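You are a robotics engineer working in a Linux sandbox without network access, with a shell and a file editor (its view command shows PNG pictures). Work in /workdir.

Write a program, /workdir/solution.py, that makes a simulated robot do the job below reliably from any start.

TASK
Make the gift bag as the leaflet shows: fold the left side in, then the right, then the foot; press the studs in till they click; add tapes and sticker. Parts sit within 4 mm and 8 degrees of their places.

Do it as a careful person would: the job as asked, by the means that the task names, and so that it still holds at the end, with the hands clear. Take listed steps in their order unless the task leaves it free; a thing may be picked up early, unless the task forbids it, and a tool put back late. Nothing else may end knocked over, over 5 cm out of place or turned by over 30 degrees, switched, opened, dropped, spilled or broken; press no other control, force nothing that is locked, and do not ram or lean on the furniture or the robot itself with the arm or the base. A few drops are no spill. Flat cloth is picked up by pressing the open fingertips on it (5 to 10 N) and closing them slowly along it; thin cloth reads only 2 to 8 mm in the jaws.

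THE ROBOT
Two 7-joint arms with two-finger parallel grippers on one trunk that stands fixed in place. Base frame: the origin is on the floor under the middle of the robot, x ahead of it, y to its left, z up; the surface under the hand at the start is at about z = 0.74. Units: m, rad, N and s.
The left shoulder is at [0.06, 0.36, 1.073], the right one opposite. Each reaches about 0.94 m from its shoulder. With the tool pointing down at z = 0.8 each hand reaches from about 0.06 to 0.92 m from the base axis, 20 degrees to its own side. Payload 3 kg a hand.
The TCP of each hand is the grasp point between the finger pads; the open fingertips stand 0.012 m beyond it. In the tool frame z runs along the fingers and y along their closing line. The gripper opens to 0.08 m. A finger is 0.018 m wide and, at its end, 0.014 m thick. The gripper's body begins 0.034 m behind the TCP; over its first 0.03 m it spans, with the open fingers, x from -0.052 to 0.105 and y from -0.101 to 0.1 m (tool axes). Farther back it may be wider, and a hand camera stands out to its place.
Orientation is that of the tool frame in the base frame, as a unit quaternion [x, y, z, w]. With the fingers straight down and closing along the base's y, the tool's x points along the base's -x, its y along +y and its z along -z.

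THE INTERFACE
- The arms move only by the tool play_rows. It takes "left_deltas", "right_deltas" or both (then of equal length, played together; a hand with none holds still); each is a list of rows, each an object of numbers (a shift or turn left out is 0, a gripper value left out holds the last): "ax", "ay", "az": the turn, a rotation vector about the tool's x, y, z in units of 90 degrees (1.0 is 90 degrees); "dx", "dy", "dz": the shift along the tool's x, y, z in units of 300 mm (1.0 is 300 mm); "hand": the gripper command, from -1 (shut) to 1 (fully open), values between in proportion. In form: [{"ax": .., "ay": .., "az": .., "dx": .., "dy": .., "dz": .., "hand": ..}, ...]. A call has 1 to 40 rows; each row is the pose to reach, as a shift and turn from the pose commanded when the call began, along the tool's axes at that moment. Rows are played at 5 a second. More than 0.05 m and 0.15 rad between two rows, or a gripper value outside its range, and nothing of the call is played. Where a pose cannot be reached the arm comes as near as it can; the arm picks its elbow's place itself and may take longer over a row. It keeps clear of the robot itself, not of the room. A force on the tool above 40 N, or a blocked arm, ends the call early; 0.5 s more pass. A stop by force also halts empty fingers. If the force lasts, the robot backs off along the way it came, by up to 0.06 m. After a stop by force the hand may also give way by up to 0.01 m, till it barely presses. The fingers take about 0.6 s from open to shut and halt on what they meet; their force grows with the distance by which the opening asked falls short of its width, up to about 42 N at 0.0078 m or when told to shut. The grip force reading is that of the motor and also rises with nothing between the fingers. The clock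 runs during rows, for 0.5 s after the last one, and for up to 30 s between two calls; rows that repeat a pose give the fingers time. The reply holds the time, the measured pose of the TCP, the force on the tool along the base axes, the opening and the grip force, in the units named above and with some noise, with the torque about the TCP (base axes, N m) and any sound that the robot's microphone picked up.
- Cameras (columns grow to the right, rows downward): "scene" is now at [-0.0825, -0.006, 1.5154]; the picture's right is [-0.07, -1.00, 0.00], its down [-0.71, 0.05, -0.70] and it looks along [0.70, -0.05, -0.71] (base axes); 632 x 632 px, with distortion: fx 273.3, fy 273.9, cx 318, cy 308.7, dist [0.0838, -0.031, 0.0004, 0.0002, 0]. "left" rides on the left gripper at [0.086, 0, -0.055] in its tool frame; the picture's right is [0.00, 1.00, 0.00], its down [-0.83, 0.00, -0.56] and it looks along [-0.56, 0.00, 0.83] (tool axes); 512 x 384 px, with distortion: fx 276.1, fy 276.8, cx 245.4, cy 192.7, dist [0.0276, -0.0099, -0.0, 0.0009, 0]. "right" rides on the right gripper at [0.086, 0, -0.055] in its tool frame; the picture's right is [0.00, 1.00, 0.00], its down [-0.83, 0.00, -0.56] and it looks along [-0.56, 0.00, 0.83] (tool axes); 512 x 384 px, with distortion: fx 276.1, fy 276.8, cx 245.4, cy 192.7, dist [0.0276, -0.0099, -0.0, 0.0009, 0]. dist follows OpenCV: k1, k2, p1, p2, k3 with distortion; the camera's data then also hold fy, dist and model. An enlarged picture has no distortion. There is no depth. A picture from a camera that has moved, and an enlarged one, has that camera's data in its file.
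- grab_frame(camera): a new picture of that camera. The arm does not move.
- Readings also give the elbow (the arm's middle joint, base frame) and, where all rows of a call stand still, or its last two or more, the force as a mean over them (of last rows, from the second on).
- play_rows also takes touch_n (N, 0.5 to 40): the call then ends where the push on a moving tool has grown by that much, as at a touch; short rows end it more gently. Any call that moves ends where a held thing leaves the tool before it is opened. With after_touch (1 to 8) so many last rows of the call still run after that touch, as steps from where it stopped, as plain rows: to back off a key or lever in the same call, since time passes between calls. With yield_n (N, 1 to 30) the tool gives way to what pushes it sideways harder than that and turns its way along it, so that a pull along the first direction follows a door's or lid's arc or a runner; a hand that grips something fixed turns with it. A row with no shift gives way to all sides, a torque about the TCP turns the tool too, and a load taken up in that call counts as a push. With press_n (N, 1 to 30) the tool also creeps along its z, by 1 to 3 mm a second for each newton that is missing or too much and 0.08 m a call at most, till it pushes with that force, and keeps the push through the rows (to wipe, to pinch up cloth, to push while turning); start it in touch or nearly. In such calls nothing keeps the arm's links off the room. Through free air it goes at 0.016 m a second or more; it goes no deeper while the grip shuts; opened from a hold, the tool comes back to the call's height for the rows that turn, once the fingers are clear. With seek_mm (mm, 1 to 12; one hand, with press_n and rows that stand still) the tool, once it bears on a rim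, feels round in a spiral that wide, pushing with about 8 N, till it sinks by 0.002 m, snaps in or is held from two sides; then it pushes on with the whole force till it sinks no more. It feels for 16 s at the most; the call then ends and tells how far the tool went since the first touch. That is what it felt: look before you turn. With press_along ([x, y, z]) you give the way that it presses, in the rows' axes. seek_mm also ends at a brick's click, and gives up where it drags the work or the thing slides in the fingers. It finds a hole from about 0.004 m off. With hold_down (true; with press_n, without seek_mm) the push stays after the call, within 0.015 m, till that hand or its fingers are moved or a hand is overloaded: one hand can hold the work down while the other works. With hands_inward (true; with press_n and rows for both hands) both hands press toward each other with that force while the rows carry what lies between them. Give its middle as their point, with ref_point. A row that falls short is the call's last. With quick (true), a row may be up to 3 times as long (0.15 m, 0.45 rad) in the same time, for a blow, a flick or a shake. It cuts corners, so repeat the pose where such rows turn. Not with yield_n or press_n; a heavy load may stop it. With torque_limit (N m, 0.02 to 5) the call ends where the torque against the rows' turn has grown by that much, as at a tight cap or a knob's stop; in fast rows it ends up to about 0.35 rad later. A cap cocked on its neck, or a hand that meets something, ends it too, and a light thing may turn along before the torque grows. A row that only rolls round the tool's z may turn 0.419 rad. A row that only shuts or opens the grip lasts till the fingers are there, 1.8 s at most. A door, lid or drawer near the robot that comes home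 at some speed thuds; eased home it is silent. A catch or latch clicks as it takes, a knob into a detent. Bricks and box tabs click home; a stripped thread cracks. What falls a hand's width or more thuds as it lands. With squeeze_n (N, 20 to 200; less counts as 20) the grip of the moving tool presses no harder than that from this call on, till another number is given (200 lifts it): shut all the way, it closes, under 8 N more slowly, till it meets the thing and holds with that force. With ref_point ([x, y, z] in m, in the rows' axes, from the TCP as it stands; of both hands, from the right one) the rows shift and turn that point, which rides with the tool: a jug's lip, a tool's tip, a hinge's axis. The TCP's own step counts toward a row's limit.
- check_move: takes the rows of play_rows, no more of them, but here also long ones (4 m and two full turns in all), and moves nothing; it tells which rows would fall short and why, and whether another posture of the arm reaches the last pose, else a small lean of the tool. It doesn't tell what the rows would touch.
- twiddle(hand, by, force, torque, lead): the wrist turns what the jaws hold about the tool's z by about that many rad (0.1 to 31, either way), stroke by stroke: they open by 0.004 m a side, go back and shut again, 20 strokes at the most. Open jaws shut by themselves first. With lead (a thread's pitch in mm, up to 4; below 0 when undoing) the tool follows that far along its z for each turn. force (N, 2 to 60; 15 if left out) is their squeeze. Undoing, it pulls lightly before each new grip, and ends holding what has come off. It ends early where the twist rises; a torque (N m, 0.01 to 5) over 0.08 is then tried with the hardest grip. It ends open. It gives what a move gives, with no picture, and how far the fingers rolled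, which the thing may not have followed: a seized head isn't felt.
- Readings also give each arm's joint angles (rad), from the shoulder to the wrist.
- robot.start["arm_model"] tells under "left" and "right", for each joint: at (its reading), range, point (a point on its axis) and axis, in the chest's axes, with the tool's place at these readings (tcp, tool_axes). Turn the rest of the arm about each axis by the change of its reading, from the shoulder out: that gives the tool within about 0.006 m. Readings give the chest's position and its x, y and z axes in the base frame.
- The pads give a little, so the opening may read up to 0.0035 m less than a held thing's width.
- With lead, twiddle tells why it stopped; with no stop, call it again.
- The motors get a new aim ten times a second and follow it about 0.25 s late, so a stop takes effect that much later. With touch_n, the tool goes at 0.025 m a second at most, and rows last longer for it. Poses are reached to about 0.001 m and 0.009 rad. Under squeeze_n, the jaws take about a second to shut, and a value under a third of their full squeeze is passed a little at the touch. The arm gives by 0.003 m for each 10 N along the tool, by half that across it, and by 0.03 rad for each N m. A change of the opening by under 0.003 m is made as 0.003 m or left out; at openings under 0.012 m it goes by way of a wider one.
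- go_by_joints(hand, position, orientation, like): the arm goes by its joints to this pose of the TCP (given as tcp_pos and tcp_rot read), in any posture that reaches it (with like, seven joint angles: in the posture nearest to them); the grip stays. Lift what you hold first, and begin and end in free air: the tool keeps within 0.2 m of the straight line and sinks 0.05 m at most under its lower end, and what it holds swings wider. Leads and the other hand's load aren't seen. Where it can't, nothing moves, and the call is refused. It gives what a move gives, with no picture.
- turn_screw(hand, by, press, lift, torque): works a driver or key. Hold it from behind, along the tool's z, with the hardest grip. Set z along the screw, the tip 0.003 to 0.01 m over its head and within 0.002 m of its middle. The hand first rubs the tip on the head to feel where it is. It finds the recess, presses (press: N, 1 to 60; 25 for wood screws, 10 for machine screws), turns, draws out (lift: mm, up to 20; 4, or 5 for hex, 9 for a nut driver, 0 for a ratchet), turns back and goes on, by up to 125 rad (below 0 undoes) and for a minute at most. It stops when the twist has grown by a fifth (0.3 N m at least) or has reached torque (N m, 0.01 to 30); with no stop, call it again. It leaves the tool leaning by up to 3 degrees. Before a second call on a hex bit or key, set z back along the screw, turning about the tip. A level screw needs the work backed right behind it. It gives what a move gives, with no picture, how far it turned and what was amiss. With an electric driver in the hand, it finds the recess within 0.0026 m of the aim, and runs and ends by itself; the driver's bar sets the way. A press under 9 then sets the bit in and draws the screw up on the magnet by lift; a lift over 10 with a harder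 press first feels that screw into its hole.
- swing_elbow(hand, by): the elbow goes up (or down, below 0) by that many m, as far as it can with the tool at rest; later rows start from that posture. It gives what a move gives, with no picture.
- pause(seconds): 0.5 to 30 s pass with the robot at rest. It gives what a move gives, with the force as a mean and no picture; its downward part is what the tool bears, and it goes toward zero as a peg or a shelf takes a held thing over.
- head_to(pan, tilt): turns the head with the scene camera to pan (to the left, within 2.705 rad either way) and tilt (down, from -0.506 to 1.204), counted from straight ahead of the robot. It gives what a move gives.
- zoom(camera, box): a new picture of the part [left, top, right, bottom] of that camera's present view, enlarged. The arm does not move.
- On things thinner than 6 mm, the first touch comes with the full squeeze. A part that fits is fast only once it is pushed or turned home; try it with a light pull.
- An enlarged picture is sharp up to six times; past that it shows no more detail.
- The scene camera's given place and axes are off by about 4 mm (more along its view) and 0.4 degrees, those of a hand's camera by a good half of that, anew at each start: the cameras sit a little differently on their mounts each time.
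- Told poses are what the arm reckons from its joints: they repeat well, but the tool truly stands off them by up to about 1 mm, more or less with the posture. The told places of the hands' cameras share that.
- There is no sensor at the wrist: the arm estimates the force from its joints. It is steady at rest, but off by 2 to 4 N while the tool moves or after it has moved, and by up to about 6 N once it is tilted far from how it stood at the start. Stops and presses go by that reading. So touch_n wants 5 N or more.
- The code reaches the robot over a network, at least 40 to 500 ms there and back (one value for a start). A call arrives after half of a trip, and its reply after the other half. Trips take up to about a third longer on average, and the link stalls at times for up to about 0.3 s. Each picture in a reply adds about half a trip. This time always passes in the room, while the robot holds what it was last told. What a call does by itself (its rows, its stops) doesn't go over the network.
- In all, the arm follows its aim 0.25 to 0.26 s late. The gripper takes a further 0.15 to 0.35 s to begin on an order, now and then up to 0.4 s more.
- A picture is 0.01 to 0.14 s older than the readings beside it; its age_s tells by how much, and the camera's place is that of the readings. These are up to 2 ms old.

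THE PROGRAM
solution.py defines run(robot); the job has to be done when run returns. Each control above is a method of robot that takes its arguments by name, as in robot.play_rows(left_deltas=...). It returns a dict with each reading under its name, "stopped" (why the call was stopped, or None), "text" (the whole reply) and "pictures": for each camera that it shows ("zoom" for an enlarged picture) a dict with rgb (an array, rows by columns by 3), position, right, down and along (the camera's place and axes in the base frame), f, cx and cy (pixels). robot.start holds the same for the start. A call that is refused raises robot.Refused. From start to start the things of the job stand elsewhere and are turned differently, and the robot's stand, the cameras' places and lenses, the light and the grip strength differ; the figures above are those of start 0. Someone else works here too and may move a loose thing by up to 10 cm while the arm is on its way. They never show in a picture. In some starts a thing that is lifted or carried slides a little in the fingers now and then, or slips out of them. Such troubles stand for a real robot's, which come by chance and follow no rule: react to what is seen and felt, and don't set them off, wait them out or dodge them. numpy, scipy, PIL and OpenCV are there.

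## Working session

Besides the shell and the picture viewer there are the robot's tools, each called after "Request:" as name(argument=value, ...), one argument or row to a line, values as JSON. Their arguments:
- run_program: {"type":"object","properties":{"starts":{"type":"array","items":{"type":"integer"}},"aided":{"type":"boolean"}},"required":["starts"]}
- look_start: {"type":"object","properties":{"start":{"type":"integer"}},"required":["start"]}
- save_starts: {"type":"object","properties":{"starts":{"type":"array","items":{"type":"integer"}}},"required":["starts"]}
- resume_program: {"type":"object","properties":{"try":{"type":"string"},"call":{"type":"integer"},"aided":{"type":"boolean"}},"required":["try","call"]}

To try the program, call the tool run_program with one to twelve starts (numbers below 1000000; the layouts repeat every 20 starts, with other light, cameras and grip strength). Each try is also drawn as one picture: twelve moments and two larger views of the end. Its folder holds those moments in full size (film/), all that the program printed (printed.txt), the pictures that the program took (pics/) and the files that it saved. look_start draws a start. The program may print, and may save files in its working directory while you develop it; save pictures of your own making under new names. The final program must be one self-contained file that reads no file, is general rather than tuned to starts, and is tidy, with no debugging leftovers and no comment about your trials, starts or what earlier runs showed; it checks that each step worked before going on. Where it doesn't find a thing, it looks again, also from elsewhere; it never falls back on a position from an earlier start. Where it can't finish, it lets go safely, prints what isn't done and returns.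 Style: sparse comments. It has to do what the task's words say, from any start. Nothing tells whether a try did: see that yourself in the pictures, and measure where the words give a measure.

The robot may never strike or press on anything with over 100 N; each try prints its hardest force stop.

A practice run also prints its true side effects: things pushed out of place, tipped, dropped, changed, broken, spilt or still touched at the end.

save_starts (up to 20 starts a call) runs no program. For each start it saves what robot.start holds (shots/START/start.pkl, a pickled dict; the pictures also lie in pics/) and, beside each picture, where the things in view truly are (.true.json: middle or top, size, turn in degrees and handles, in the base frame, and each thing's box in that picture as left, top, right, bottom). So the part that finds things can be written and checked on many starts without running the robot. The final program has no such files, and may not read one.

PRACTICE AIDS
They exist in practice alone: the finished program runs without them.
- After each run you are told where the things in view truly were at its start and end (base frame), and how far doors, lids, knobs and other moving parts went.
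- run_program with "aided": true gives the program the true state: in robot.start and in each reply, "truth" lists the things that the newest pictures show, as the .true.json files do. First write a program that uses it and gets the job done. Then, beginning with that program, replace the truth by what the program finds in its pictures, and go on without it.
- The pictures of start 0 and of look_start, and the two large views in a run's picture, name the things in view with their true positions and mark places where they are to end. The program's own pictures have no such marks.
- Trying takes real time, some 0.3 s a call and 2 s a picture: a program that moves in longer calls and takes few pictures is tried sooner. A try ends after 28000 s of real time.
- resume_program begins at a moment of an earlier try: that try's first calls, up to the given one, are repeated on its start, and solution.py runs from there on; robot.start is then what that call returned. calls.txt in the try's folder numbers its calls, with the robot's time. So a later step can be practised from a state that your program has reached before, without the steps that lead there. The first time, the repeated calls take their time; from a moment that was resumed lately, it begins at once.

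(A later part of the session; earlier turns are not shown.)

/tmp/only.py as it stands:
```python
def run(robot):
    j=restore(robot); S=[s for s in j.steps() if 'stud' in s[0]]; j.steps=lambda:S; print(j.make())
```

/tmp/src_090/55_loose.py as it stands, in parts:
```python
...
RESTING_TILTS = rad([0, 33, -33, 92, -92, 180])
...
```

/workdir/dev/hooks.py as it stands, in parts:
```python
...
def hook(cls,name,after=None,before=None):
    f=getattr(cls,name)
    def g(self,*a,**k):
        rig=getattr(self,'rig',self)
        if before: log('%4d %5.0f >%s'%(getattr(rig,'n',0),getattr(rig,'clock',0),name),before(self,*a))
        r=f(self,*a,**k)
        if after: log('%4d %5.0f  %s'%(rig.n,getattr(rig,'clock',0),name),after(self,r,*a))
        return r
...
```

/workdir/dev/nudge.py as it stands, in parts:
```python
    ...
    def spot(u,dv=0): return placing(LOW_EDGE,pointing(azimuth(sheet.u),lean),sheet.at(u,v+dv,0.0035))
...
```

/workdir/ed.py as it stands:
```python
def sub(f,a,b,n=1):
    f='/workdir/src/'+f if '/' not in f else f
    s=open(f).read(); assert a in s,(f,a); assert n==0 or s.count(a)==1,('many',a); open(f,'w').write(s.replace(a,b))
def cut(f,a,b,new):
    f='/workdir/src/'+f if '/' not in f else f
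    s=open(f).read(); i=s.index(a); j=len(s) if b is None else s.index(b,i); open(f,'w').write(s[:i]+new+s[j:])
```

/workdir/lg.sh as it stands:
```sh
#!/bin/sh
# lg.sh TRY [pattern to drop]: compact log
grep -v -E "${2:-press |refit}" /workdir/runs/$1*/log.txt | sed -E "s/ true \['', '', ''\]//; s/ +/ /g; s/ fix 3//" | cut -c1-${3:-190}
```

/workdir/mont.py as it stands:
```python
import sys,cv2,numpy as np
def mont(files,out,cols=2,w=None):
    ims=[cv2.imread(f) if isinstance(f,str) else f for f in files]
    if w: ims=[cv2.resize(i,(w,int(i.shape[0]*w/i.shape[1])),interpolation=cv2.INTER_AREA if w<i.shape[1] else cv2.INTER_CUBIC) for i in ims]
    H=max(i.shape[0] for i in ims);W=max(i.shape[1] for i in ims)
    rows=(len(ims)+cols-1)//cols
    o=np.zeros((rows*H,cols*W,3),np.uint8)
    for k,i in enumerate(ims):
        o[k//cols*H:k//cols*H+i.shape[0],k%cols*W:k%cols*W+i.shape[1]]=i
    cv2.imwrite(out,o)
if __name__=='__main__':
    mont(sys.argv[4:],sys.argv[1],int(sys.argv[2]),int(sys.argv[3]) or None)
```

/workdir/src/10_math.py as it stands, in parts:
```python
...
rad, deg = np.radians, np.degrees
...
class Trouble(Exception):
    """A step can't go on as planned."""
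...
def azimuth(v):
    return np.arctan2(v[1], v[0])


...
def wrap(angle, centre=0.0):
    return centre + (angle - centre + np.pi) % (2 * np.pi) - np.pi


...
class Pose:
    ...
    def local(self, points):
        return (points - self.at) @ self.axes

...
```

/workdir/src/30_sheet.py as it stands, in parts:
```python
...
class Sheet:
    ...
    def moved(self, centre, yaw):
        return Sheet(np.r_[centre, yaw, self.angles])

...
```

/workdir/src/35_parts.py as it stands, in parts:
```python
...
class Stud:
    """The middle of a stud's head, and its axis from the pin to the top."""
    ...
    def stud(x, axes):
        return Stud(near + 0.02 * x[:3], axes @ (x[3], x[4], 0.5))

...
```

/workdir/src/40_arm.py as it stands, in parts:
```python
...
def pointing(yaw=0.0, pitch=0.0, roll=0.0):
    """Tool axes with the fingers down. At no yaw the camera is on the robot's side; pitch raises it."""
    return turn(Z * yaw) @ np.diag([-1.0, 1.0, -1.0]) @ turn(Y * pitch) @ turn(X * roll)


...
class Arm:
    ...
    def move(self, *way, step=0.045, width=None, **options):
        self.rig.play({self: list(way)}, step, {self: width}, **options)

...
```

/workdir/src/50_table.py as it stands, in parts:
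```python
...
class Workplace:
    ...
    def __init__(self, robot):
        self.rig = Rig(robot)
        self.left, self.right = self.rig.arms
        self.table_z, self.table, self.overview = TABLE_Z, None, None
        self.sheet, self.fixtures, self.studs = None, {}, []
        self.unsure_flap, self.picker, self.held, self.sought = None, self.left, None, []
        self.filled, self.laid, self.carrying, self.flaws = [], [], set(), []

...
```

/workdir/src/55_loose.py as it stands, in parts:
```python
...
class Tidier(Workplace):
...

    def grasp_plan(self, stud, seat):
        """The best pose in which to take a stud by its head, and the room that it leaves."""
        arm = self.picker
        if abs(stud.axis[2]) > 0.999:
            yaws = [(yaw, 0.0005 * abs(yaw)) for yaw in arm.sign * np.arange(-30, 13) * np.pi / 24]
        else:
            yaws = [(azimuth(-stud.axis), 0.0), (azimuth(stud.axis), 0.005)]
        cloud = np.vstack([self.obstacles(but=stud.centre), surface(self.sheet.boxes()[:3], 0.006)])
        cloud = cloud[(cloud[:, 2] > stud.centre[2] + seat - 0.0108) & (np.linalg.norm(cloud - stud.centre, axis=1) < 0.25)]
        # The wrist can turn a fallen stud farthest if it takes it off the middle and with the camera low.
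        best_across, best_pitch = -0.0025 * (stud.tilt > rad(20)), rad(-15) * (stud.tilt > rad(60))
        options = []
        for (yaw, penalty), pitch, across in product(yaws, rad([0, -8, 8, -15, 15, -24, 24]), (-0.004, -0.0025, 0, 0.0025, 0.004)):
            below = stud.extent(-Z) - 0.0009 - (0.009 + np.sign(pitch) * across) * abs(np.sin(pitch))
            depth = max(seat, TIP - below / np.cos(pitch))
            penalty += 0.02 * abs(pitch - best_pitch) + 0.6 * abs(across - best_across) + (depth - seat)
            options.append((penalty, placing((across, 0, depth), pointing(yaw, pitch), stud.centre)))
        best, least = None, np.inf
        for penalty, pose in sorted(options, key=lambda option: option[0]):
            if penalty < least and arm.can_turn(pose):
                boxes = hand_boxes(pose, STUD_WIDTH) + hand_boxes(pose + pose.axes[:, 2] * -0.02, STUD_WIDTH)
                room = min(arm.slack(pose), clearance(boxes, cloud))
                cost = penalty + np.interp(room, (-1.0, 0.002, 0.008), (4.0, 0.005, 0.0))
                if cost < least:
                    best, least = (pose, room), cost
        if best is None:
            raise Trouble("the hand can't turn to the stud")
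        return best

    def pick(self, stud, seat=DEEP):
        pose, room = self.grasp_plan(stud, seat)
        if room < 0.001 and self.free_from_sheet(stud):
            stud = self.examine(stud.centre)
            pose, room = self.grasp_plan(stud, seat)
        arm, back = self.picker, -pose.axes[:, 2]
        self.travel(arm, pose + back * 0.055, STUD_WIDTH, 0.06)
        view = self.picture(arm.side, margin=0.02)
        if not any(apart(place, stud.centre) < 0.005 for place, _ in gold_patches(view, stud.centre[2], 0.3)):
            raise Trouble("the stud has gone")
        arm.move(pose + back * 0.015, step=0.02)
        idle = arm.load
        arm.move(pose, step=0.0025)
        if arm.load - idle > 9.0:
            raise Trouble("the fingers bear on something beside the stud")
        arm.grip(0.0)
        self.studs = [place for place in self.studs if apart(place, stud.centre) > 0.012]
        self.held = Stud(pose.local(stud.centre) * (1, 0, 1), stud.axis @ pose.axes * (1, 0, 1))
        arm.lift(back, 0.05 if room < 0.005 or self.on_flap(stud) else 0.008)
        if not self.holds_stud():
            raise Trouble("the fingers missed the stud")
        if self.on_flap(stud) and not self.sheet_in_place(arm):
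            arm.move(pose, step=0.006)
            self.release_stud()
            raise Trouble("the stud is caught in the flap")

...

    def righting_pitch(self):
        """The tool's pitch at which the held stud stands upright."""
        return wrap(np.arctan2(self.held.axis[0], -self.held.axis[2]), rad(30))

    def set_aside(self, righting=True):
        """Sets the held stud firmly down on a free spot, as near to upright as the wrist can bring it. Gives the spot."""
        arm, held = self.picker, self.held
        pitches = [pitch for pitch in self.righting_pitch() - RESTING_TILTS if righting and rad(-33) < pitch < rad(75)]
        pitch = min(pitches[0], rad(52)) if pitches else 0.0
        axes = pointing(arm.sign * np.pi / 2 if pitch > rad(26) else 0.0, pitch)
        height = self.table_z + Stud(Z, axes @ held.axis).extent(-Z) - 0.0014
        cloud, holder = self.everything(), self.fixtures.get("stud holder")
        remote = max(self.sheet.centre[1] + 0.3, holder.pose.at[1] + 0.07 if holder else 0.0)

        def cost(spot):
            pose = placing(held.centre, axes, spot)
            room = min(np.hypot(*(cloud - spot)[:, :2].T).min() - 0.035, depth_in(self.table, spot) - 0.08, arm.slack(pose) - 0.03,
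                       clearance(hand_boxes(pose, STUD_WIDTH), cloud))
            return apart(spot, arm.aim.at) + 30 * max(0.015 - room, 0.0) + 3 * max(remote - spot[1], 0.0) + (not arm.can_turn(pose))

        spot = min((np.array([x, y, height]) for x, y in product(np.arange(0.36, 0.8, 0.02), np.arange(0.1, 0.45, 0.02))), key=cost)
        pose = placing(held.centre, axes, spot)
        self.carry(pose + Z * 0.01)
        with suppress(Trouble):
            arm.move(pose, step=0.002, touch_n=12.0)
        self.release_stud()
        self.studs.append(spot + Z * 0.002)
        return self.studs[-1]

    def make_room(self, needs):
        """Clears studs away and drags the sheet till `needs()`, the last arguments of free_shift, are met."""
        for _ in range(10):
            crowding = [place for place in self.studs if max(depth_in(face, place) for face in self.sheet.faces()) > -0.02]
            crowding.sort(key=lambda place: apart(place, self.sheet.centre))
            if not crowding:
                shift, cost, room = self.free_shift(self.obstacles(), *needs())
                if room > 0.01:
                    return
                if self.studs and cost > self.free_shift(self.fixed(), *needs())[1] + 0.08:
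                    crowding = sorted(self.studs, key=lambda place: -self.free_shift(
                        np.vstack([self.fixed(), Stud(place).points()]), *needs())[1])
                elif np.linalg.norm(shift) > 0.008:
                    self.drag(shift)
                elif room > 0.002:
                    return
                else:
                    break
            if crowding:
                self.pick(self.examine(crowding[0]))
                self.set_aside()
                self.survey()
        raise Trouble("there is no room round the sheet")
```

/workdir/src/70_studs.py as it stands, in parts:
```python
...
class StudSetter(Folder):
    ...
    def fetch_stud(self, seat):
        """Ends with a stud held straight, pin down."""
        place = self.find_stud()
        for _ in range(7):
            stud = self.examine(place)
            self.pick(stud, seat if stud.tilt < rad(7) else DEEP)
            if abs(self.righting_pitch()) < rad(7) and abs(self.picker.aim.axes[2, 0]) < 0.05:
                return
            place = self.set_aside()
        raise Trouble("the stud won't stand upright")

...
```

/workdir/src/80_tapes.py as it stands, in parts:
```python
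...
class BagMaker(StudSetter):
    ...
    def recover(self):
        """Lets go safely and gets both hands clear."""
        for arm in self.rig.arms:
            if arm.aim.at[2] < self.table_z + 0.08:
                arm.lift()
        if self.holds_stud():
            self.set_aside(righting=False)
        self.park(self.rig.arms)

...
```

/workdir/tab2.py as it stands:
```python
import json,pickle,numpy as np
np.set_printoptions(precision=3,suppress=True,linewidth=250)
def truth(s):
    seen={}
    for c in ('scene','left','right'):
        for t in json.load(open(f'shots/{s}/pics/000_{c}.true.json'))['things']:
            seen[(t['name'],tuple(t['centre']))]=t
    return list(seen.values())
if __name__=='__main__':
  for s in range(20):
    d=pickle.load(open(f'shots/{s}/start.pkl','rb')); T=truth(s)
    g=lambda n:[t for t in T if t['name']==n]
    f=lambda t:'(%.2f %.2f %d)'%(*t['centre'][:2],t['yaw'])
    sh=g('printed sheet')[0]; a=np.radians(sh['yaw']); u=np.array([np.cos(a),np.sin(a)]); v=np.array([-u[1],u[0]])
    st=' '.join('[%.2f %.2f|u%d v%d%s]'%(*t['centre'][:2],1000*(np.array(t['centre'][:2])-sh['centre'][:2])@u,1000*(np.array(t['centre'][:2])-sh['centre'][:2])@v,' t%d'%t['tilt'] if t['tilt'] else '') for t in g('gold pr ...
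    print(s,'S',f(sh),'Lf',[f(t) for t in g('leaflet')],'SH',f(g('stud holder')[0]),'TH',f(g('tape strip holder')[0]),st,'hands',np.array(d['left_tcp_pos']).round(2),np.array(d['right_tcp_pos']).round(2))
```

View /workdir/runs/119_start133/film.png

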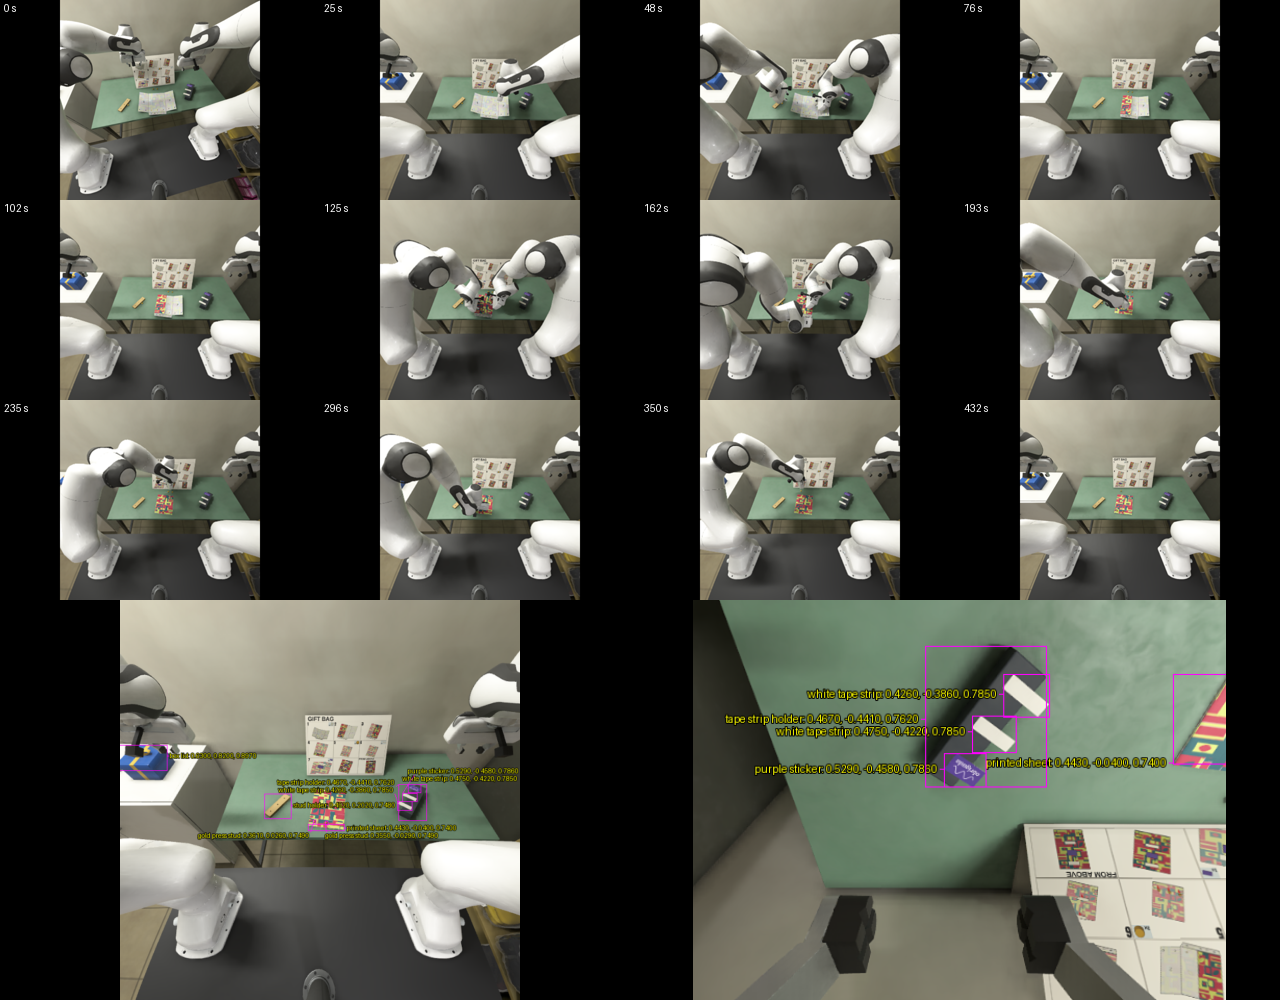

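```bash
cd /workdir && cat > /tmp/e.py <<'E'
from ed import *
sub('src/55_loose.py','''    def grasp_plan(self, stud, seat):
        """The best pose in which to take a stud by its head, and the room that it leaves."""
        arm = self.picker
        if abs(stud.axis[2]) > 0.999:
            yaws = [(yaw, 0.0005 * abs(yaw)) for yaw in arm.sign * np.arange(-30, 13) * np.pi / 24]
        else:
            yaws = [(azimuth(-stud.axis), 0.0), (azimuth(stud.axis), 0.005)]
''','''    def grasp_plan(self, stud, seat, askew=False):
        """The best pose in which to take a stud by its head, and the room that it leaves. Askew, it can only be moved."""
        arm, lying = self.picker, azimuth(-stud.axis)
        if abs(stud.axis[2]) > 0.999:
            yaws = [(yaw, 0.0005 * abs(yaw)) for yaw in arm.sign * np.arange(-30, 13) * np.pi / 24]
        elif askew:
            yaws = [(lying + twist, 0.004 * abs(np.sin(2 * twist))) for twist in np.arange(48) * np.pi / 24]
        else:
            yaws = [(lying, 0.0), (lying + np.pi, 0.005)]
''')
sub('src/55_loose.py','best_across, best_pitch = -0.0025 * (stud.tilt > rad(20)), rad(-15) * (stud.tilt > rad(60))',
'best_across, best_pitch = (0.0, 0.0) if askew else (-0.0025 * (stud.tilt > rad(20)), rad(-15) * (stud.tilt > rad(60)))')
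sub('src/55_loose.py','''        arm, back = self.picker, -pose.axes[:, 2]
''','''        if room < 0.001:
            pose, room = self.grasp_plan(stud, seat, askew=True)
        if room < -0.003:
            raise Trouble("there is no room for the hand at the stud")
        arm, back = self.picker, -pose.axes[:, 2]
''')
sub('src/55_loose.py','''        arm.move(pose + back * 0.015, step=0.02)
''','''        arm.move(pose + back * 0.015, step=0.02 if room > 0.005 else 0.005)
''')
sub('src/55_loose.py','''        self.held = Stud(pose.local(stud.centre) * (1, 0, 1), stud.axis @ pose.axes * (1, 0, 1))
''','''        self.held, self.grip_pitch = Stud(pose.local(stud.centre), stud.axis @ pose.axes), np.arcsin(pose.axes[2, 0])
''')
cut('src/55_loose.py','    def righting_pitch','        axes = pointing(arm.sign','''    def set_aside(self):
        """Sets the held stud firmly down on a free spot, as near to upright as the wrist can bring it. Gives the spot."""
        arm, held = self.picker, self.held
        upright = wrap(np.arctan2(held.axis[0], -held.axis[2]), rad(30))
        pitches = [pitch for pitch in upright - RESTING_TILTS if abs(held.axis[1]) < 0.15 and rad(-33) < pitch < rad(75)]
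        pitch = min(pitches[0], rad(52)) if pitches else self.grip_pitch
''')
sub('src/70_studs.py','if abs(self.righting_pitch()) < rad(7) and abs(self.picker.aim.axes[2, 0]) < 0.05:','if stud.tilt < rad(7) and abs(self.grip_pitch) < 0.05:')
sub('src/80_tapes.py','self.set_aside(righting=False)','self.set_aside()')
sub('src/50_table.py','''        self.unsure_flap, self.picker, self.held, self.sought = None, self.left, None, []
''','''        self.unsure_flap, self.picker, self.held, self.grip_pitch, self.sought = None, self.left, None, 0.0, []
''')
E
./py.sh /tmp/e.py; sed -i 's/def g(self,\*a,\*\*k):/def g(self,*a,**k):/' dev/hooks.py; python3 resume.py 117_start133 'setting stud 1' dev/stat.py /tmp/only.py
```

```text
1843 solution.py
117_start133 126
```

Request:
resume_program(
  try="117_start133",
  call=126,
  aided=true,
)

```text
start 133: the program ran to its end; ended at 806 s after 288 calls; force stops 0; side effects: none; picture: runs/120_start133/film.png
truly, at the start (base frame, m): printed sheet middle [0.429, -0.097, 0.74], turned -98.0 degrees; white tape strip middle [0.426, -0.386, 0.785], turned -126.0 degrees; white tape strip middle [0.475, -0.422, 0.785], turned -126.0 degrees; purple sticker middle [0.529, -0.458, 0.786], turned -126.0 degrees; gold press stud middle [0.445, 0.17, 0.747], turned -78.0 degrees; gold press stud middle [0.594, -0.089, 0.747], turned 46.0 degrees; gold press stud middle [0.588, -0.131, 0.747], turned 168.0 degrees; leaflet middle [0.73, -0.129, 0.873], turned -91.0 degrees; tape strip holder middle [0.467, -0.441, 0.762], turned -126.0 degrees; printed sheet right flap middle [0.414, -0.22, 0.756], turned to 19.5 degrees (shut 180.0, open 0.0); printed sheet left flap middle [0.448, 0.025, 0.756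], turned to 19.5 degrees (shut 180.0, open 0.0); stud holder middle [0.452, 0.202, 0.748], turned -126.0 degrees; printed sheet foot flap middle [0.303, -0.08, 0.751], turned to 32.0 degrees (shut 180.0, open 0.0)
truly, at the end (base frame, m): printed sheet middle [0.44, -0.049, 0.74], turned -97.0 degrees; white tape strip middle [0.426, -0.386, 0.785], turned -126.0 degrees; white tape strip middle [0.475, -0.422, 0.785], turned -126.0 degrees; purple sticker middle [0.529, -0.458, 0.786], turned -126.0 degrees; gold press stud middle [0.352, -0.038, 0.749], turned -138.0 degrees; gold press stud middle [0.359, 0.017, 0.749], turned -33.0 degrees; tape strip holder middle [0.467, -0.441, 0.762], turned -126.0 degrees; stud holder middle [0.452, 0.202, 0.748], turned -126.0 degrees; box lid middle [0.63, 0.82, 0.897], turned -90.0 degrees
truly, parts that move: printed sheet right flap turns from 180 (shut) to 0 (open) degrees: 19.5 at the start, 19.5 to 179.9 on the way, 179.7 at the end; printed sheet left flap turns from 180 (shut) to 0 (open) degrees: 19.5 at the start, 19.5 to 179.7 on the way, 179.6 at the end; printed sheet foot flap turns from 180 (shut) to 0 (open) degrees: 32 at the start, 32 to 180.3 on the way, 179.6 at the end
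setting stud 2: the stud has gone
setting stud 3: stopped in row 5 (left hand): the held thing left the tool; the commanded pose is now the measured one
setting stud 3: no loose stud is to be seen
setting stud 3: no loose stud is to be seen
setting stud 3: no loose stud is to be seen
setting stud 3: no loose stud is to be seen
setting stud 3: no loose stud is to be seen
['setting stud 3']
```

```bash
cd /workdir && ./lg.sh 120 'press |refit|free_shift' 130 | sed -E 's/stopped in (row [0-9]+).*at ([0-9]+ N).*/\1 \2/' | sed -n '10,60p'
```

```text
 152 234 examine at [593.9 -88.5 748.8] tilt 0 az 0 err [-0.1 0.5 -0.2] true tilt 0
 152 234 grasp_plan yaw 0 pitch 0 at [0. 0. 4.5] room 0.0104
 154 238 >recover 
 157 244 survey S(0.443 -0.044 -97) err [ 1. -0.2 -0.1] -0.3 ang [180. 180. 180.] studs [[602, -10], [586, -132]]
 161 252 examine at [605.8 -9.8 744.8] tilt 180 az -148 err [-0.2 0.2 -0.2] true tilt 180
 161 252 grasp_plan yaw 0 pitch -15 at [-2.5 0. 10.8] room 0.0171
 167 262 pick left w 0.0129
 168 268 carry [-0.5 -0.3 -4.8]
 172 272 set_aside [600. 280. 747.8] pitch 52
 176 280 examine at [600.1 284.5 746.8] tilt 92 az -87 err [-0. -0.5 -0.1] true tilt 92
 176 280 grasp_plan yaw 93 pitch -15 at [-2.5 -0. 8.7] room 0.0431
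 182 291 pick left w 0.0125
 183 294 carry [-2.3 0.3 -2. ]
 187 300 set_aside [600. 280. 748.4] pitch 44
 191 307 examine at [600.4 280.6 747.8] tilt 33 az -97 err [-0.5 -0.3 0.1] true tilt 33
 191 307 grasp_plan yaw 83 pitch 0 at [-2.5 -0. 4.9] room 0.0460
 197 318 pick left w 0.0129
 198 321 carry [-1. -0.1 -1.5]
 202 326 set_aside [600. 280. 749.4] pitch 33
 206 333 examine at [599.8 279.8 748.8] tilt 0 az 0 err [-0.2 -0.2 -0.2] true tilt 0
 206 333 grasp_plan yaw 0 pitch 0 at [0. 0. 4.5] room 0.0521
 212 342 pick left w 0.0125
 213 347 carry [-0.4 -0. 0.2]
IN [ 1 1 11]/0 6N -> [ 0 1 10]/0 -1N
 222 355 >push_home 
 ! 224 ['heard: snap'] None
 225 360 push_home True
 226 362 >attempt setting stud 3
 230 368 examine at [ 587.7 -130.9 748.8] tilt 0 az 0 err [-0.3 0.1 -0.2] true tilt 0
 230 368 grasp_plan yaw 0 pitch 0 at [0. 0. 4.5] room 0.0237
 236 377 pick left w 0.0125
 ! 237 [] stopped in row 5 (left hand): the held thing left the tool; the commanded pose is now the measured one
 237 379 >recover 
 241 385 survey S(0.442 -0.049 -97) err [ 1.7 -0.1 -0.1] -0.0 ang [180. 180. 180.] studs []
 243 385 survey S(0.442 -0.049 -97) err [ 1.6 -0. -0.1] -0.0 ang [180. 180. 180.] studs []
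 273 465 >recover 
 276 470 survey S(0.442 -0.049 -97) err [ 1.6 -0. -0.1] -0.0 ang [180. 180. 180.] studs []
 278 470 survey S(0.442 -0.049 -97) err [ 1.6 -0. -0.1] -0.0 ang [180. 180. 180.] studs []
 308 549 >recover 
 311 554 survey S(0.442 -0.049 -97) err [ 1.8 -0.1 -0.1] -0.0 ang [180. 180. 180.] studs []
 313 554 survey S(0.442 -0.049 -97) err [ 1.6 -0.1 -0.1] -0.0 ang [180. 180. 180.] studs []
 343 634 >recover 
 346 638 survey S(0.442 -0.049 -97) err [ 1.8 -0. -0.1] -0.0 ang [180. 180. 180.] studs []
 348 638 survey S(0.442 -0.049 -97) err [ 1.6 -0. -0.1] -0.0 ang [180. 180. 180.] studs []
 378 718 >recover 
 381 722 survey S(0.442 -0.049 -97) err [ 1.8 -0. -0.1] -0.0 ang [180. 180. 180.] studs []
 383 722 survey S(0.442 -0.049 -97) err [ 1.6 -0. -0.1] -0.0 ang [180. 180. 180.] studs []
 413 802 >attempt getting clear
 413 802 >recover 
```

```bash
cd /workdir && ls runs/120_start133/pics | sed -n '1,400p' | grep png | tr '\n' ' ' | cut -c1-1500; grep -n "" runs/120_start133/calls.txt | sed -n '236,246p'
```

```text
153_left.png 154_left.png 155_right.png 156_scene.png 158_zoom.png 160_zoom.png 163_left.png 169_left.png 170_left.png 179_zoom.png 182_zoom.png 184_left.png 187_zoom.png 190_zoom.png 192_zoom.png 194_left.png 201_left.png 206_zoom.png 208_zoom.png 211_left.png 217_left.png 223_zoom.png 225_zoom.png 227_left.png 234_left.png 239_zoom.png 241_zoom.png 243_left.png 250_left.png 251_left.png 253_left.png 256_left.png 257_left.png 265_zoom.png 267_zoom.png 269_left.png 278_zoom.png 279_zoom.png 280_zoom.png 281_zoom.png 283_left.png 285_left.png 288_left.png 290_left.png 292_left.png 294_left.png 296_left.png 299_left.png 301_left.png 303_left.png 305_left.png 307_left.png 310_left.png 312_left.png 314_left.png 316_zoom.png 317_zoom.png 318_zoom.png 319_zoom.png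 321_left.png 324_left.png 326_left.png 328_left.png 330_left.png 332_left.png 335_left.png 337_left.png 339_left.png 341_left.png 343_left.png 345_left.png 348_left.png 350_left.png 352_left.png 354_zoom.png 355_zoom.png 356_zoom.png 357_zoom.png 359_left.png 361_left.png 364_left.png 366_left.png 368_left.png 370_left.png 372_left.png 374_left.png 377_left.png 379_left.png 381_left.png 383_left.png 385_left.png 387_left.png 389_left.png 392_zoom.png 393_zoom.png 394_zoom.png 395_zoom.png 397_left.png 399_left.png 401_left.png 403_left.png 405_left.png 408_left.png 410_left.png 412_left.png 414_left.png 416_left.png 418_left.png 420_left.png 423_left.png 425_left.png 427_left.png 429_zoom.png 430_zoom.png 431_zoom.png 432
236:236 377.1 s play_rows
237:237 378.8 s play_rows
238:238 380.5 s play_rows
239:239 384.6 s play_rows
240:240 384.8 s zoom
241:241 386.4 s zoom
242:242 386.8 s zoom
243:243 388.4 s zoom
244:244 392.4 s play_rows
245:245 392.6 s grab_frame
246:246 397.8 s play_rows
```

```bash
cd /workdir && python3 mont.py /tmp/a.png 2 620 runs/120_start133/pics/278_zoom.png runs/120_start133/pics/279_zoom.png; grep -l -i "stud" runs/120_start133/pics/278* ; ls runs/120_start133/pics/278*
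```

```text
runs/120_start133/pics/278_zoom.json
runs/120_start133/pics/278_zoom.png
```

View /tmp/a.png

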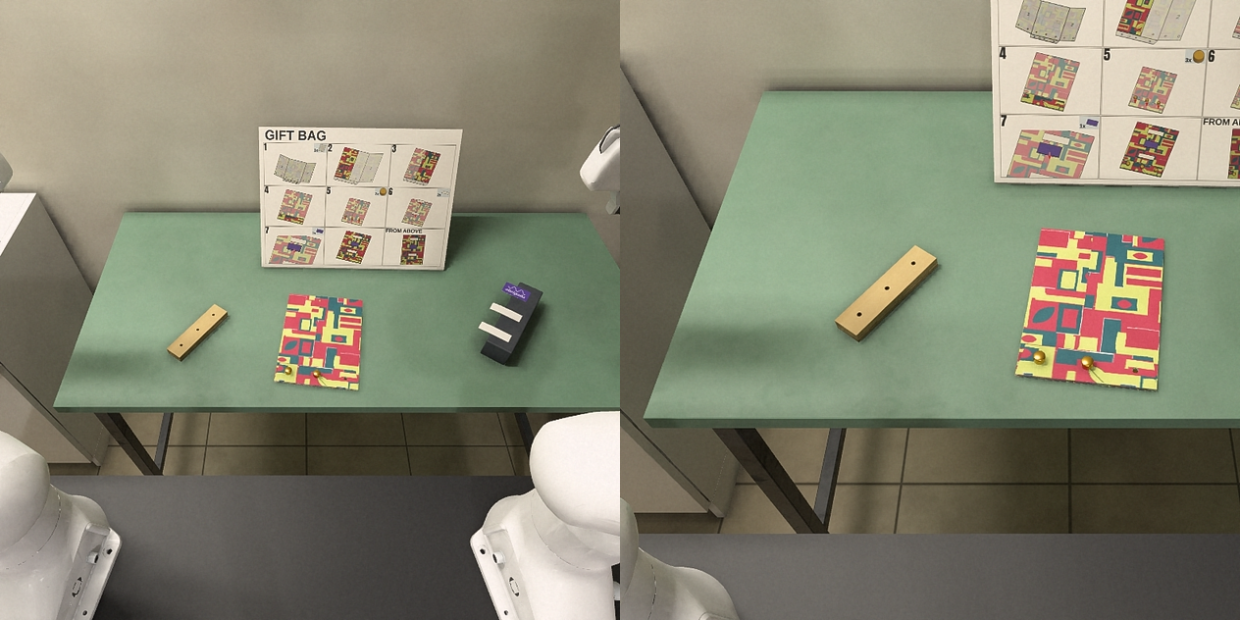

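```bash
cd /workdir && for f in $(grep -l "left the tool" runs/1[01]*/log.txt runs/09*/log.txt); do echo "== $f"; grep -v -E "free_shift|refit|press |>attempt|>fold|>drag" $f | grep -B4 -A5 "left the tool" | grep -E "examine|grasp|left the|survey" | sed -E 's/ +/ /g; s/S\(.*studs/studs/; s/err \[[^]]*\]//; s/ \(left hand.*//; s/ fix 3//; s/^ ?[0-9]+ [0-9]+ //; s/room.*//' | uniq | tr '\n' '|' | cut -c1-420; echo; done
```

```text
== runs/108_start100/log.txt
survey studs [[645, 159], [814, 302]]|examine at [645.3 160.7 750.4] tilt 0 az 0  true tilt 0|grasp_plan yaw 0 pitch 0 at [0. 0. 8.] | ! 33 [] stopped in row 7|survey studs [[814, 302]]|survey studs [[689, 265], [813, 302]]|

== runs/108_start102/log.txt
survey studs [[565, 135], [438, 258], [520, 258]]|examine at [569.1 136.3 745. ] tilt 180 az 113  true tilt 180|grasp_plan yaw 7 pitch -15 at [-2.5 0. 10.8] | ! 183 [] stopped in row 11|survey studs [[602, 236], [440, 259], [520, 258]]|examine at [439.9 259.9 749. ] tilt 0 az 0  true tilt 0|grasp_plan yaw 0 pitch 0 at [0. 0. 8.] |examine at [579.2 259.7 749. ] tilt 0 az 0  true tilt 0|grasp_plan yaw 0 pitch 0 at [0. 

== runs/110_start24/log.txt
survey studs [[680, 398]]|examine at [679.6 400.1 749.3] tilt 0 az 0  true tilt 0|grasp_plan yaw 0 pitch 0 at [0. 0. 8.] | ! 104 [] stopped in row 1|survey studs [[679, 397]]|examine at [679.2 400.1 749.3] tilt 0 az 0  true tilt 0|grasp_plan yaw 0 pitch 0 at [0. 0. 8.] |

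== runs/111_start100/log.txt
survey studs [[645, 159], [814, 302]]|examine at [645.3 160.7 750.5] tilt 0 az 0  true tilt 0|grasp_plan yaw 0 pitch 0 at [0. 0. 8.] | ! 33 [] stopped in row 3|survey studs [[645, 159], [814, 302]]|examine at [645. 160.5 750.5] tilt 0 az 0  true tilt 0|grasp_plan yaw 0 pitch 0 at [0. 0. 8.] |

== runs/111_start117/log.txt
survey studs [[363, 267], [425, 233], [510, 171]]|examine at [426.3 235. 749.3] tilt 0 az 0  true tilt 0|grasp_plan yaw -67 pitch 0 at [0. 0. 8.] | ! 162 [] stopped in row 4|survey studs [[362, 267], [511, 171]]|examine at [512.6 172.2 749.3] tilt 0 az 0  true tilt 0|grasp_plan yaw 0 pitch 0 at [0. 0. 8.] |

== runs/111_start119/log.txt
survey studs [[515, 256], [580, 6]]|examine at [579. 7.6 748.6] tilt 0 az 0  true tilt 0|grasp_plan yaw -83 pitch 0 at [-4. 0. 8.] | ! 53 [] stopped in row 7|survey studs [[515, 256]]|survey studs [[515, 256], [539, -54]]|

== runs/111_start121/log.txt
survey studs [[351, 63], [384, 182], [466, -27]]|examine at [464.7 -25.7 749.9] tilt 0 az 0  true tilt 0|grasp_plan yaw 0 pitch 0 at [0. 0. 8.] | ! 33 [] stopped in row 18|survey studs [[351, 63], [384, 182], [460, 235]]|survey studs [[350, 63], [384, 182], [460, 235]]|survey studs [[351, 63], [384, 182], [460, 235]]|survey studs [[350, 63], [382, 181], [460, 235]]|

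== runs/113_start119/log.txt
survey studs [[520, -114], [578, 6]]|examine at [ 521.4 -114.3 745.6] tilt 180 az -61  true tilt 180|grasp_plan yaw -225 pitch -15 at [-4. -0. 11.2] | ! 33 [] stopped in row 24|survey studs []|survey studs [[604, -51], [537, -54]]|examine at [518.9 260.4 748.6] tilt 0 az 0  true tilt 0|grasp_plan yaw 0 pitch 0 at [0. 0. 6.] | ! 231 [] stopped in row 9|survey studs [[494, 144], [654, 257]]|examine at [496.9 146.8 744.

== runs/113_start121/log.txt
survey studs [[383, 181], [351, 63], [466, -27]]|examine at [464.8 -25.6 749.9] tilt 0 az 0  true tilt 0|grasp_plan yaw 0 pitch 0 at [0. 0. 6.] | ! 33 [] stopped in row 18|survey studs [[383, 181], [351, 63]]|

== runs/113_start127/log.txt
examine at [475.3 346.9 749.2] tilt 0 az 0  true tilt 0|grasp_plan yaw 0 pitch 0 at [0. 0. 6.] | ! 217 [] stopped in row 6|survey studs [[460, 399], [492, 381]]|examine at [493.1 383.7 747.3] tilt 92 az 146  true tilt 92|grasp_plan yaw -34 pitch -15 at [-2.5 0. 8.7] |

== runs/113_start83/log.txt
survey studs [[360, 356], [327, 163], [315, 260]]|examine at [326.5 165.1 749.1] tilt 0 az 0  true tilt 0|grasp_plan yaw 0 pitch 0 at [0. 0. 6.] | ! 31 [] stopped in row 6|survey studs [[360, 356], [338, 164], [314, 260]]|examine at [339.1 164.7 745.1] tilt 180 az -110  true tilt 180|grasp_plan yaw 0 pitch -15 at [-2.5 0. 10.8] |

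== runs/114_start10/log.txt
examine at [248.8 82.1 749.3] tilt 0 az 0  true tilt 0|grasp_plan yaw -7 pitch 0 at [-4. 0. 8.] | ! 65 [] stopped in row 24|survey studs [[541, 325]]|examine at [541.8 326.4 745.3] tilt 180 az 149  true tilt 180|grasp_plan yaw -15 pitch -15 at [-2.5 -0. 10.8] |

== runs/114_start37/log.txt
examine at [512. 173.4 749.3] tilt 0 az 0  true tilt 0|grasp_plan yaw 0 pitch 0 at [0. 0. 8.] | ! 148 ['heard: thud'] stopped in row 12|survey studs [[363, 270]]|examine at [363.4 269.5 749.3] tilt 0 az 0  true tilt 0|grasp_plan yaw 0 pitch 0 at [0. 0. 8.] |

== runs/116_start100/log.txt
survey studs [[697, 410], [640, 419], [813, 302]]|examine at [815.3 304.5 749.4] tilt 0 az 0  true tilt 0|grasp_plan yaw 0 pitch 0 at [0. 0. 4.5] | ! 224 [] stopped in row 10|survey studs [[696, 410], [640, 418], [719, 250]]|examine at [722.5 251.6 747.5] tilt 92 az -65  true tilt 92|grasp_plan yaw -65 pitch -8 at [-2.5 -0. 7.4] |

== runs/116_start102/log.txt
survey studs [[441, 259], [490, 141], [522, -64]]|examine at [521. -62.9 750. ] tilt 0 az 0  true tilt 0|grasp_plan yaw -127 pitch 0 at [ 2.5 -0. 4.5] | ! 51 [] stopped in row 11|survey studs [[440, 259], [490, 141], [529, 43]]|survey studs [[441, 259], [490, 141], [529, 43]]|examine at [528.7 40.9 745. ] tilt 180 az 83  true tilt 180|grasp_plan yaw -83 pitch -15 at [-4. -0. 11.2] |

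== runs/116_start119/log.txt
survey studs [[538, 262], [537, -54]]|examine at [539.7 -53.4 746.7] tilt 92 az -88  true tilt 92|grasp_plan yaw -88 pitch -15 at [-2.5 0. 8.7] | ! 107 [] stopped in row 11|survey studs [[538, 262]]|survey studs [[537, 262]]|
```

```bash
cd /workdir && ls -t dev | head -8; tail -32 runs/114_start4/solution.py; python3 tab2.py 2>/dev/null | head -24 | cut -c1-170
```

```text
hooks.py
stat.py
seat.py
drop2.py
deep.py
drop.py
where.py
seek.py
        st=dict(step=n,call=j.rig.n,mounts={k:L(v) for k,v in j.rig.mounts.items()},tints={k:L(v) for k,v in j.rig.tints.items()},sheet=L(j.sheet.state),table=L(j.table),table_z=float(j.table_z),
            filled=j.filled,studs=[L(s) for s in j.studs],fixtures={k:(L(b.pose.at),L(b.pose.axes),L(b.low),L(b.high)) for k,b in j.fixtures.items()},carrying=[a.side for a in j.carrying],gaze=j.rig.gaze,aims=[(L(a.aim.at),L(a.aim.axes)) for a in j.rig.arms])
        print(repr(st),file=open('states.txt','a'))
    return n
hook(BagMaker,'attempt',before=lambda j,n,*a:dump(j,n))
hook(BagMaker,'recover',before=lambda j:'')
hook(BagMaker,'landing_miss',lambda j,r,l:'%.1f %s'%(r*1e3,one(j,l,'') if 'one' in globals() else ''))
hook(BagMaker,'hanging',lambda j,r,l:'x %.1f p %.1f skew %.1f free %.0f'%(r[0].at[0]*1e3,r[0].at[2]*1e3-12,deg(np.arcsin(r[0].axes[0,2])),r[1]*1e3))
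def inhand(j,*a):
    j.rig.picture(j.picker.side); t=[j.picker.pose.local(np.array(t['centre'])) for t in T(j,'gold press stud')]
    return str(min(t,key=np.linalg.norm)*1e3-j.held.centre*1e3-(0,0,2)) if t and j.held else ''
hook(Tidier,'carry',lambda j,r,*a:inhand(j))
def run(robot):
    j=BagMaker(robot); j.calibrate(); j.survey()
    out=[]; k=int(robot.start['pictures']['scene']['rgb'].sum())%3
    for n in range(36):
        pitch=(20,-20,0,20,-20)[(n+k)%5]
        try:
            if n%6==0 or not j.studs: j.survey()
            if not j.studs: break
            j.find_stud=lambda: min(j.studs,key=lambda p:abs(p[1]-0.3)+abs(p[0]-0.5))
            j.fetch_stud(); a=j.picker; held=j.held
            cloud=j.everything(); axes=pointing(0,rad(pitch))
            spot=max((np.array([x,y,j.table_z]) for x,y in product(np.arange(0.42,0.7,0.02),np.arange(0.2,0.45,0.02))),key=lambda s:min(np.hypot(*(cloud-s)[:,:2].T).min(),depth_in(j.table,s)-0.05))
            p=placing(held.centre,axes,spot+Z*(0.012+Stud(Z,axes@held.axis).extent(-Z)))
            j.carry(p); a.grip(STUD_WIDTH); j.held=None; a.move(a.aim+Z*0.12)
            j.rig.picture(a.side); t=[t for t in T(j,'gold press stud') if t['centre'][2]>0.74 and all(apart(np.array(t['centre']),q)>0.012 for q in j.studs)]
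            out.append('%d>%s'%(pitch,'LOST' if not t else '%d'%(t[0]['tilt'])))
            if t: j.studs.append(np.array(t[0]['centre'])+Z*0.002)
        except Trouble as e:
            out.append('T'); j.recover(); j.survey()
    print(' '.join(out))
0 S (0.71 0.08 -99) Lf [] SH (0.72 0.34 -90) TH (0.71 -0.29 -66) [0.69 0.27|u-176 v-47] [0.81 0.30|u-233 v71] [0.65 0.16|u-65 v-74] hands [0.49 0.31 1.05] [ 0.63 -0.2   1
1 S (0.48 -0.09 -92) Lf ['(0.72 -0.07 -90)'] SH (0.47 0.19 -90) TH (0.52 -0.38 -90) [0.47 -0.03|u-59 v-15] hands [0.64 0.19 0.98] [ 0.5  -0.32  1.04]
2 S (0.43 -0.11 -109) Lf ['(0.69 -0.10 -92)'] SH (0.42 0.19 -90) TH (0.41 -0.45 -74) [0.49 0.14|u-258 v-22] [0.44 -0.09|u-19 v5] [0.52 -0.06|u-75 v73] hands [0.48 0.07 1.
3 S (0.49 0.01 -109) Lf ['(0.74 0.01 -90)'] SH (0.47 0.29 -90) TH (0.43 -0.20 -102) [0.32 0.26|u-176 v-245] [0.36 0.36|u-281 v-234] [0.33 0.17|u-88 v-202] hands [0.61 0.3
4 S (0.56 0.04 -88) Lf ['(0.83 -0.00 -90)'] SH (0.57 0.29 -90) TH (0.51 -0.35 -120) [0.48 0.32|u-274 v-68] [0.64 0.35|u-305 v91] [0.66 0.23|u-187 v105] hands [0.47 0.23 1
5 S (0.41 0.03 -110) Lf ['(0.68 0.12 -92)'] SH (0.42 0.29 -90) TH (0.41 -0.34 -121)  hands [0.6  0.26 0.98] [ 0.65 -0.18  1.03]
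6 S (0.46 -0.04 -64) Lf ['(0.73 -0.04 -89)'] SH (0.47 0.24 -90) TH (0.53 -0.39 -124) [0.59 0.28|u-227 v262] [0.42 -0.04|u-7 v-31] hands [0.63 0.24 1.05] [ 0.52 -0.27  1.0
7 S (0.40 0.01 -73) Lf ['(0.68 0.01 -90)'] SH (0.42 0.29 -90) TH (0.47 -0.26 -95)  hands [0.6  0.34 1.03] [ 0.68 -0.15  1.04]
8 S (0.71 0.03 85) Lf [] SH (0.72 0.24 -90) TH (0.67 -0.38 -129) [0.77 0.33|u304 v-25] [0.83 0.28|u266 v-93] [0.84 0.24|u226 v-102] hands [0.54 0.23 1.07] [ 0.63 -0.19  0
9 S (0.41 -0.03 -89) Lf ['(0.68 0.04 -86)'] SH (0.42 0.29 -90) TH (0.50 -0.35 -104) [0.46 -0.02|u-7 v44] [0.46 0.03|u-55 v45] [0.33 0.32|u-347 v-77] hands [0.55 0.18 1.  
10 S (0.39 0.00 -97) Lf ['(0.68 0.04 -91)'] SH (0.42 0.29 -90) TH (0.43 -0.33 -98) [0.48 0.33|u-339 v48] hands [0.51 0.29 0.99] [ 0.57 -0.24  1.01]
11 S (0.47 -0.10 -102) Lf ['(0.72 0.02 -90)'] SH (0.47 0.24 -90) TH (0.41 -0.40 -84) [0.59 0.29|u-407 v44] [0.58 0.21|u-325 v50] [0.34 0.10|u-168 v-159] hands [0.59 0.26 
12 S (0.52 -0.02 -78) Lf ['(0.78 0.00 -89)'] SH (0.52 0.24 -90) TH (0.46 -0.39 -58) [0.42 0.16|u-190 v-55] [0.58 -0.01|u3 v67] [0.47 0.28|u-303 v17] hands [0.59 0.27 1.03
13 S (0.43 -0.10 -98) Lf ['(0.73 -0.13 -91)'] SH (0.45 0.20 -126) TH (0.47 -0.44 -126) [0.59 -0.09|u-30 v162] [0.59 -0.13|u11 v162] hands [0.58 0.13 1.02] [ 0.46 -0.3   1
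14 S (0.64 0.01 -91) Lf ['(0.93 -0.01 -92)'] SH (0.67 0.29 -90) TH (0.62 -0.33 -95) [0.73 0.14|u-131 v97 t19] [0.53 0.27|u-260 v-111] [0.58 0.28|u-265 v-58] hands [0.55 0
15 S (0.39 0.08 -95) Lf ['(0.65 0.04 -86)'] SH (0.42 0.29 -90) TH (0.39 -0.28 -56) [0.39 0.35|u-273 v-25] [0.44 0.12|u-49 v46] [0.53 0.31|u-241 v111] hands [0.45 0.39 1.0
16 S (0.39 -0.03 -93) Lf ['(0.68 -0.01 -91)'] SH (0.42 0.24 -90) TH (0.40 -0.27 -89) [0.52 0.24|u-267 v116] [0.56 -0.03|u-4 v160] hands [0.49 0.19 1.05] [ 0.51 -0.21  1.0
17 S (0.40 -0.14 76) Lf ['(0.67 -0.03 -88)'] SH (0.42 0.19 -90) TH (0.53 -0.44 -104) [0.51 0.17|u332 v-33] [0.43 0.23|u372 v65] [0.36 0.27|u390 v134] hands [0.54 0.1  0.9
18 S (0.51 0.01 -90) Lf ['(0.74 -0.03 -88)'] SH (0.47 0.24 -90) TH (0.53 -0.32 -93) [0.32 0.22|u-218 v-189] [0.53 0.30|u-297 v20] [0.55 0.07|u-64 v39] hands [0.56 0.21 1.
19 S (0.52 -0.19 -81) Lf ['(0.78 -0.13 -91)'] SH (0.52 0.19 -90) TH (0.60 -0.44 -66) [0.52 -0.11|u-71 v10 t180] [0.58 0.01|u-181 v86] hands [0.6  0.04 0.99] [ 0.46 -0.45 
```

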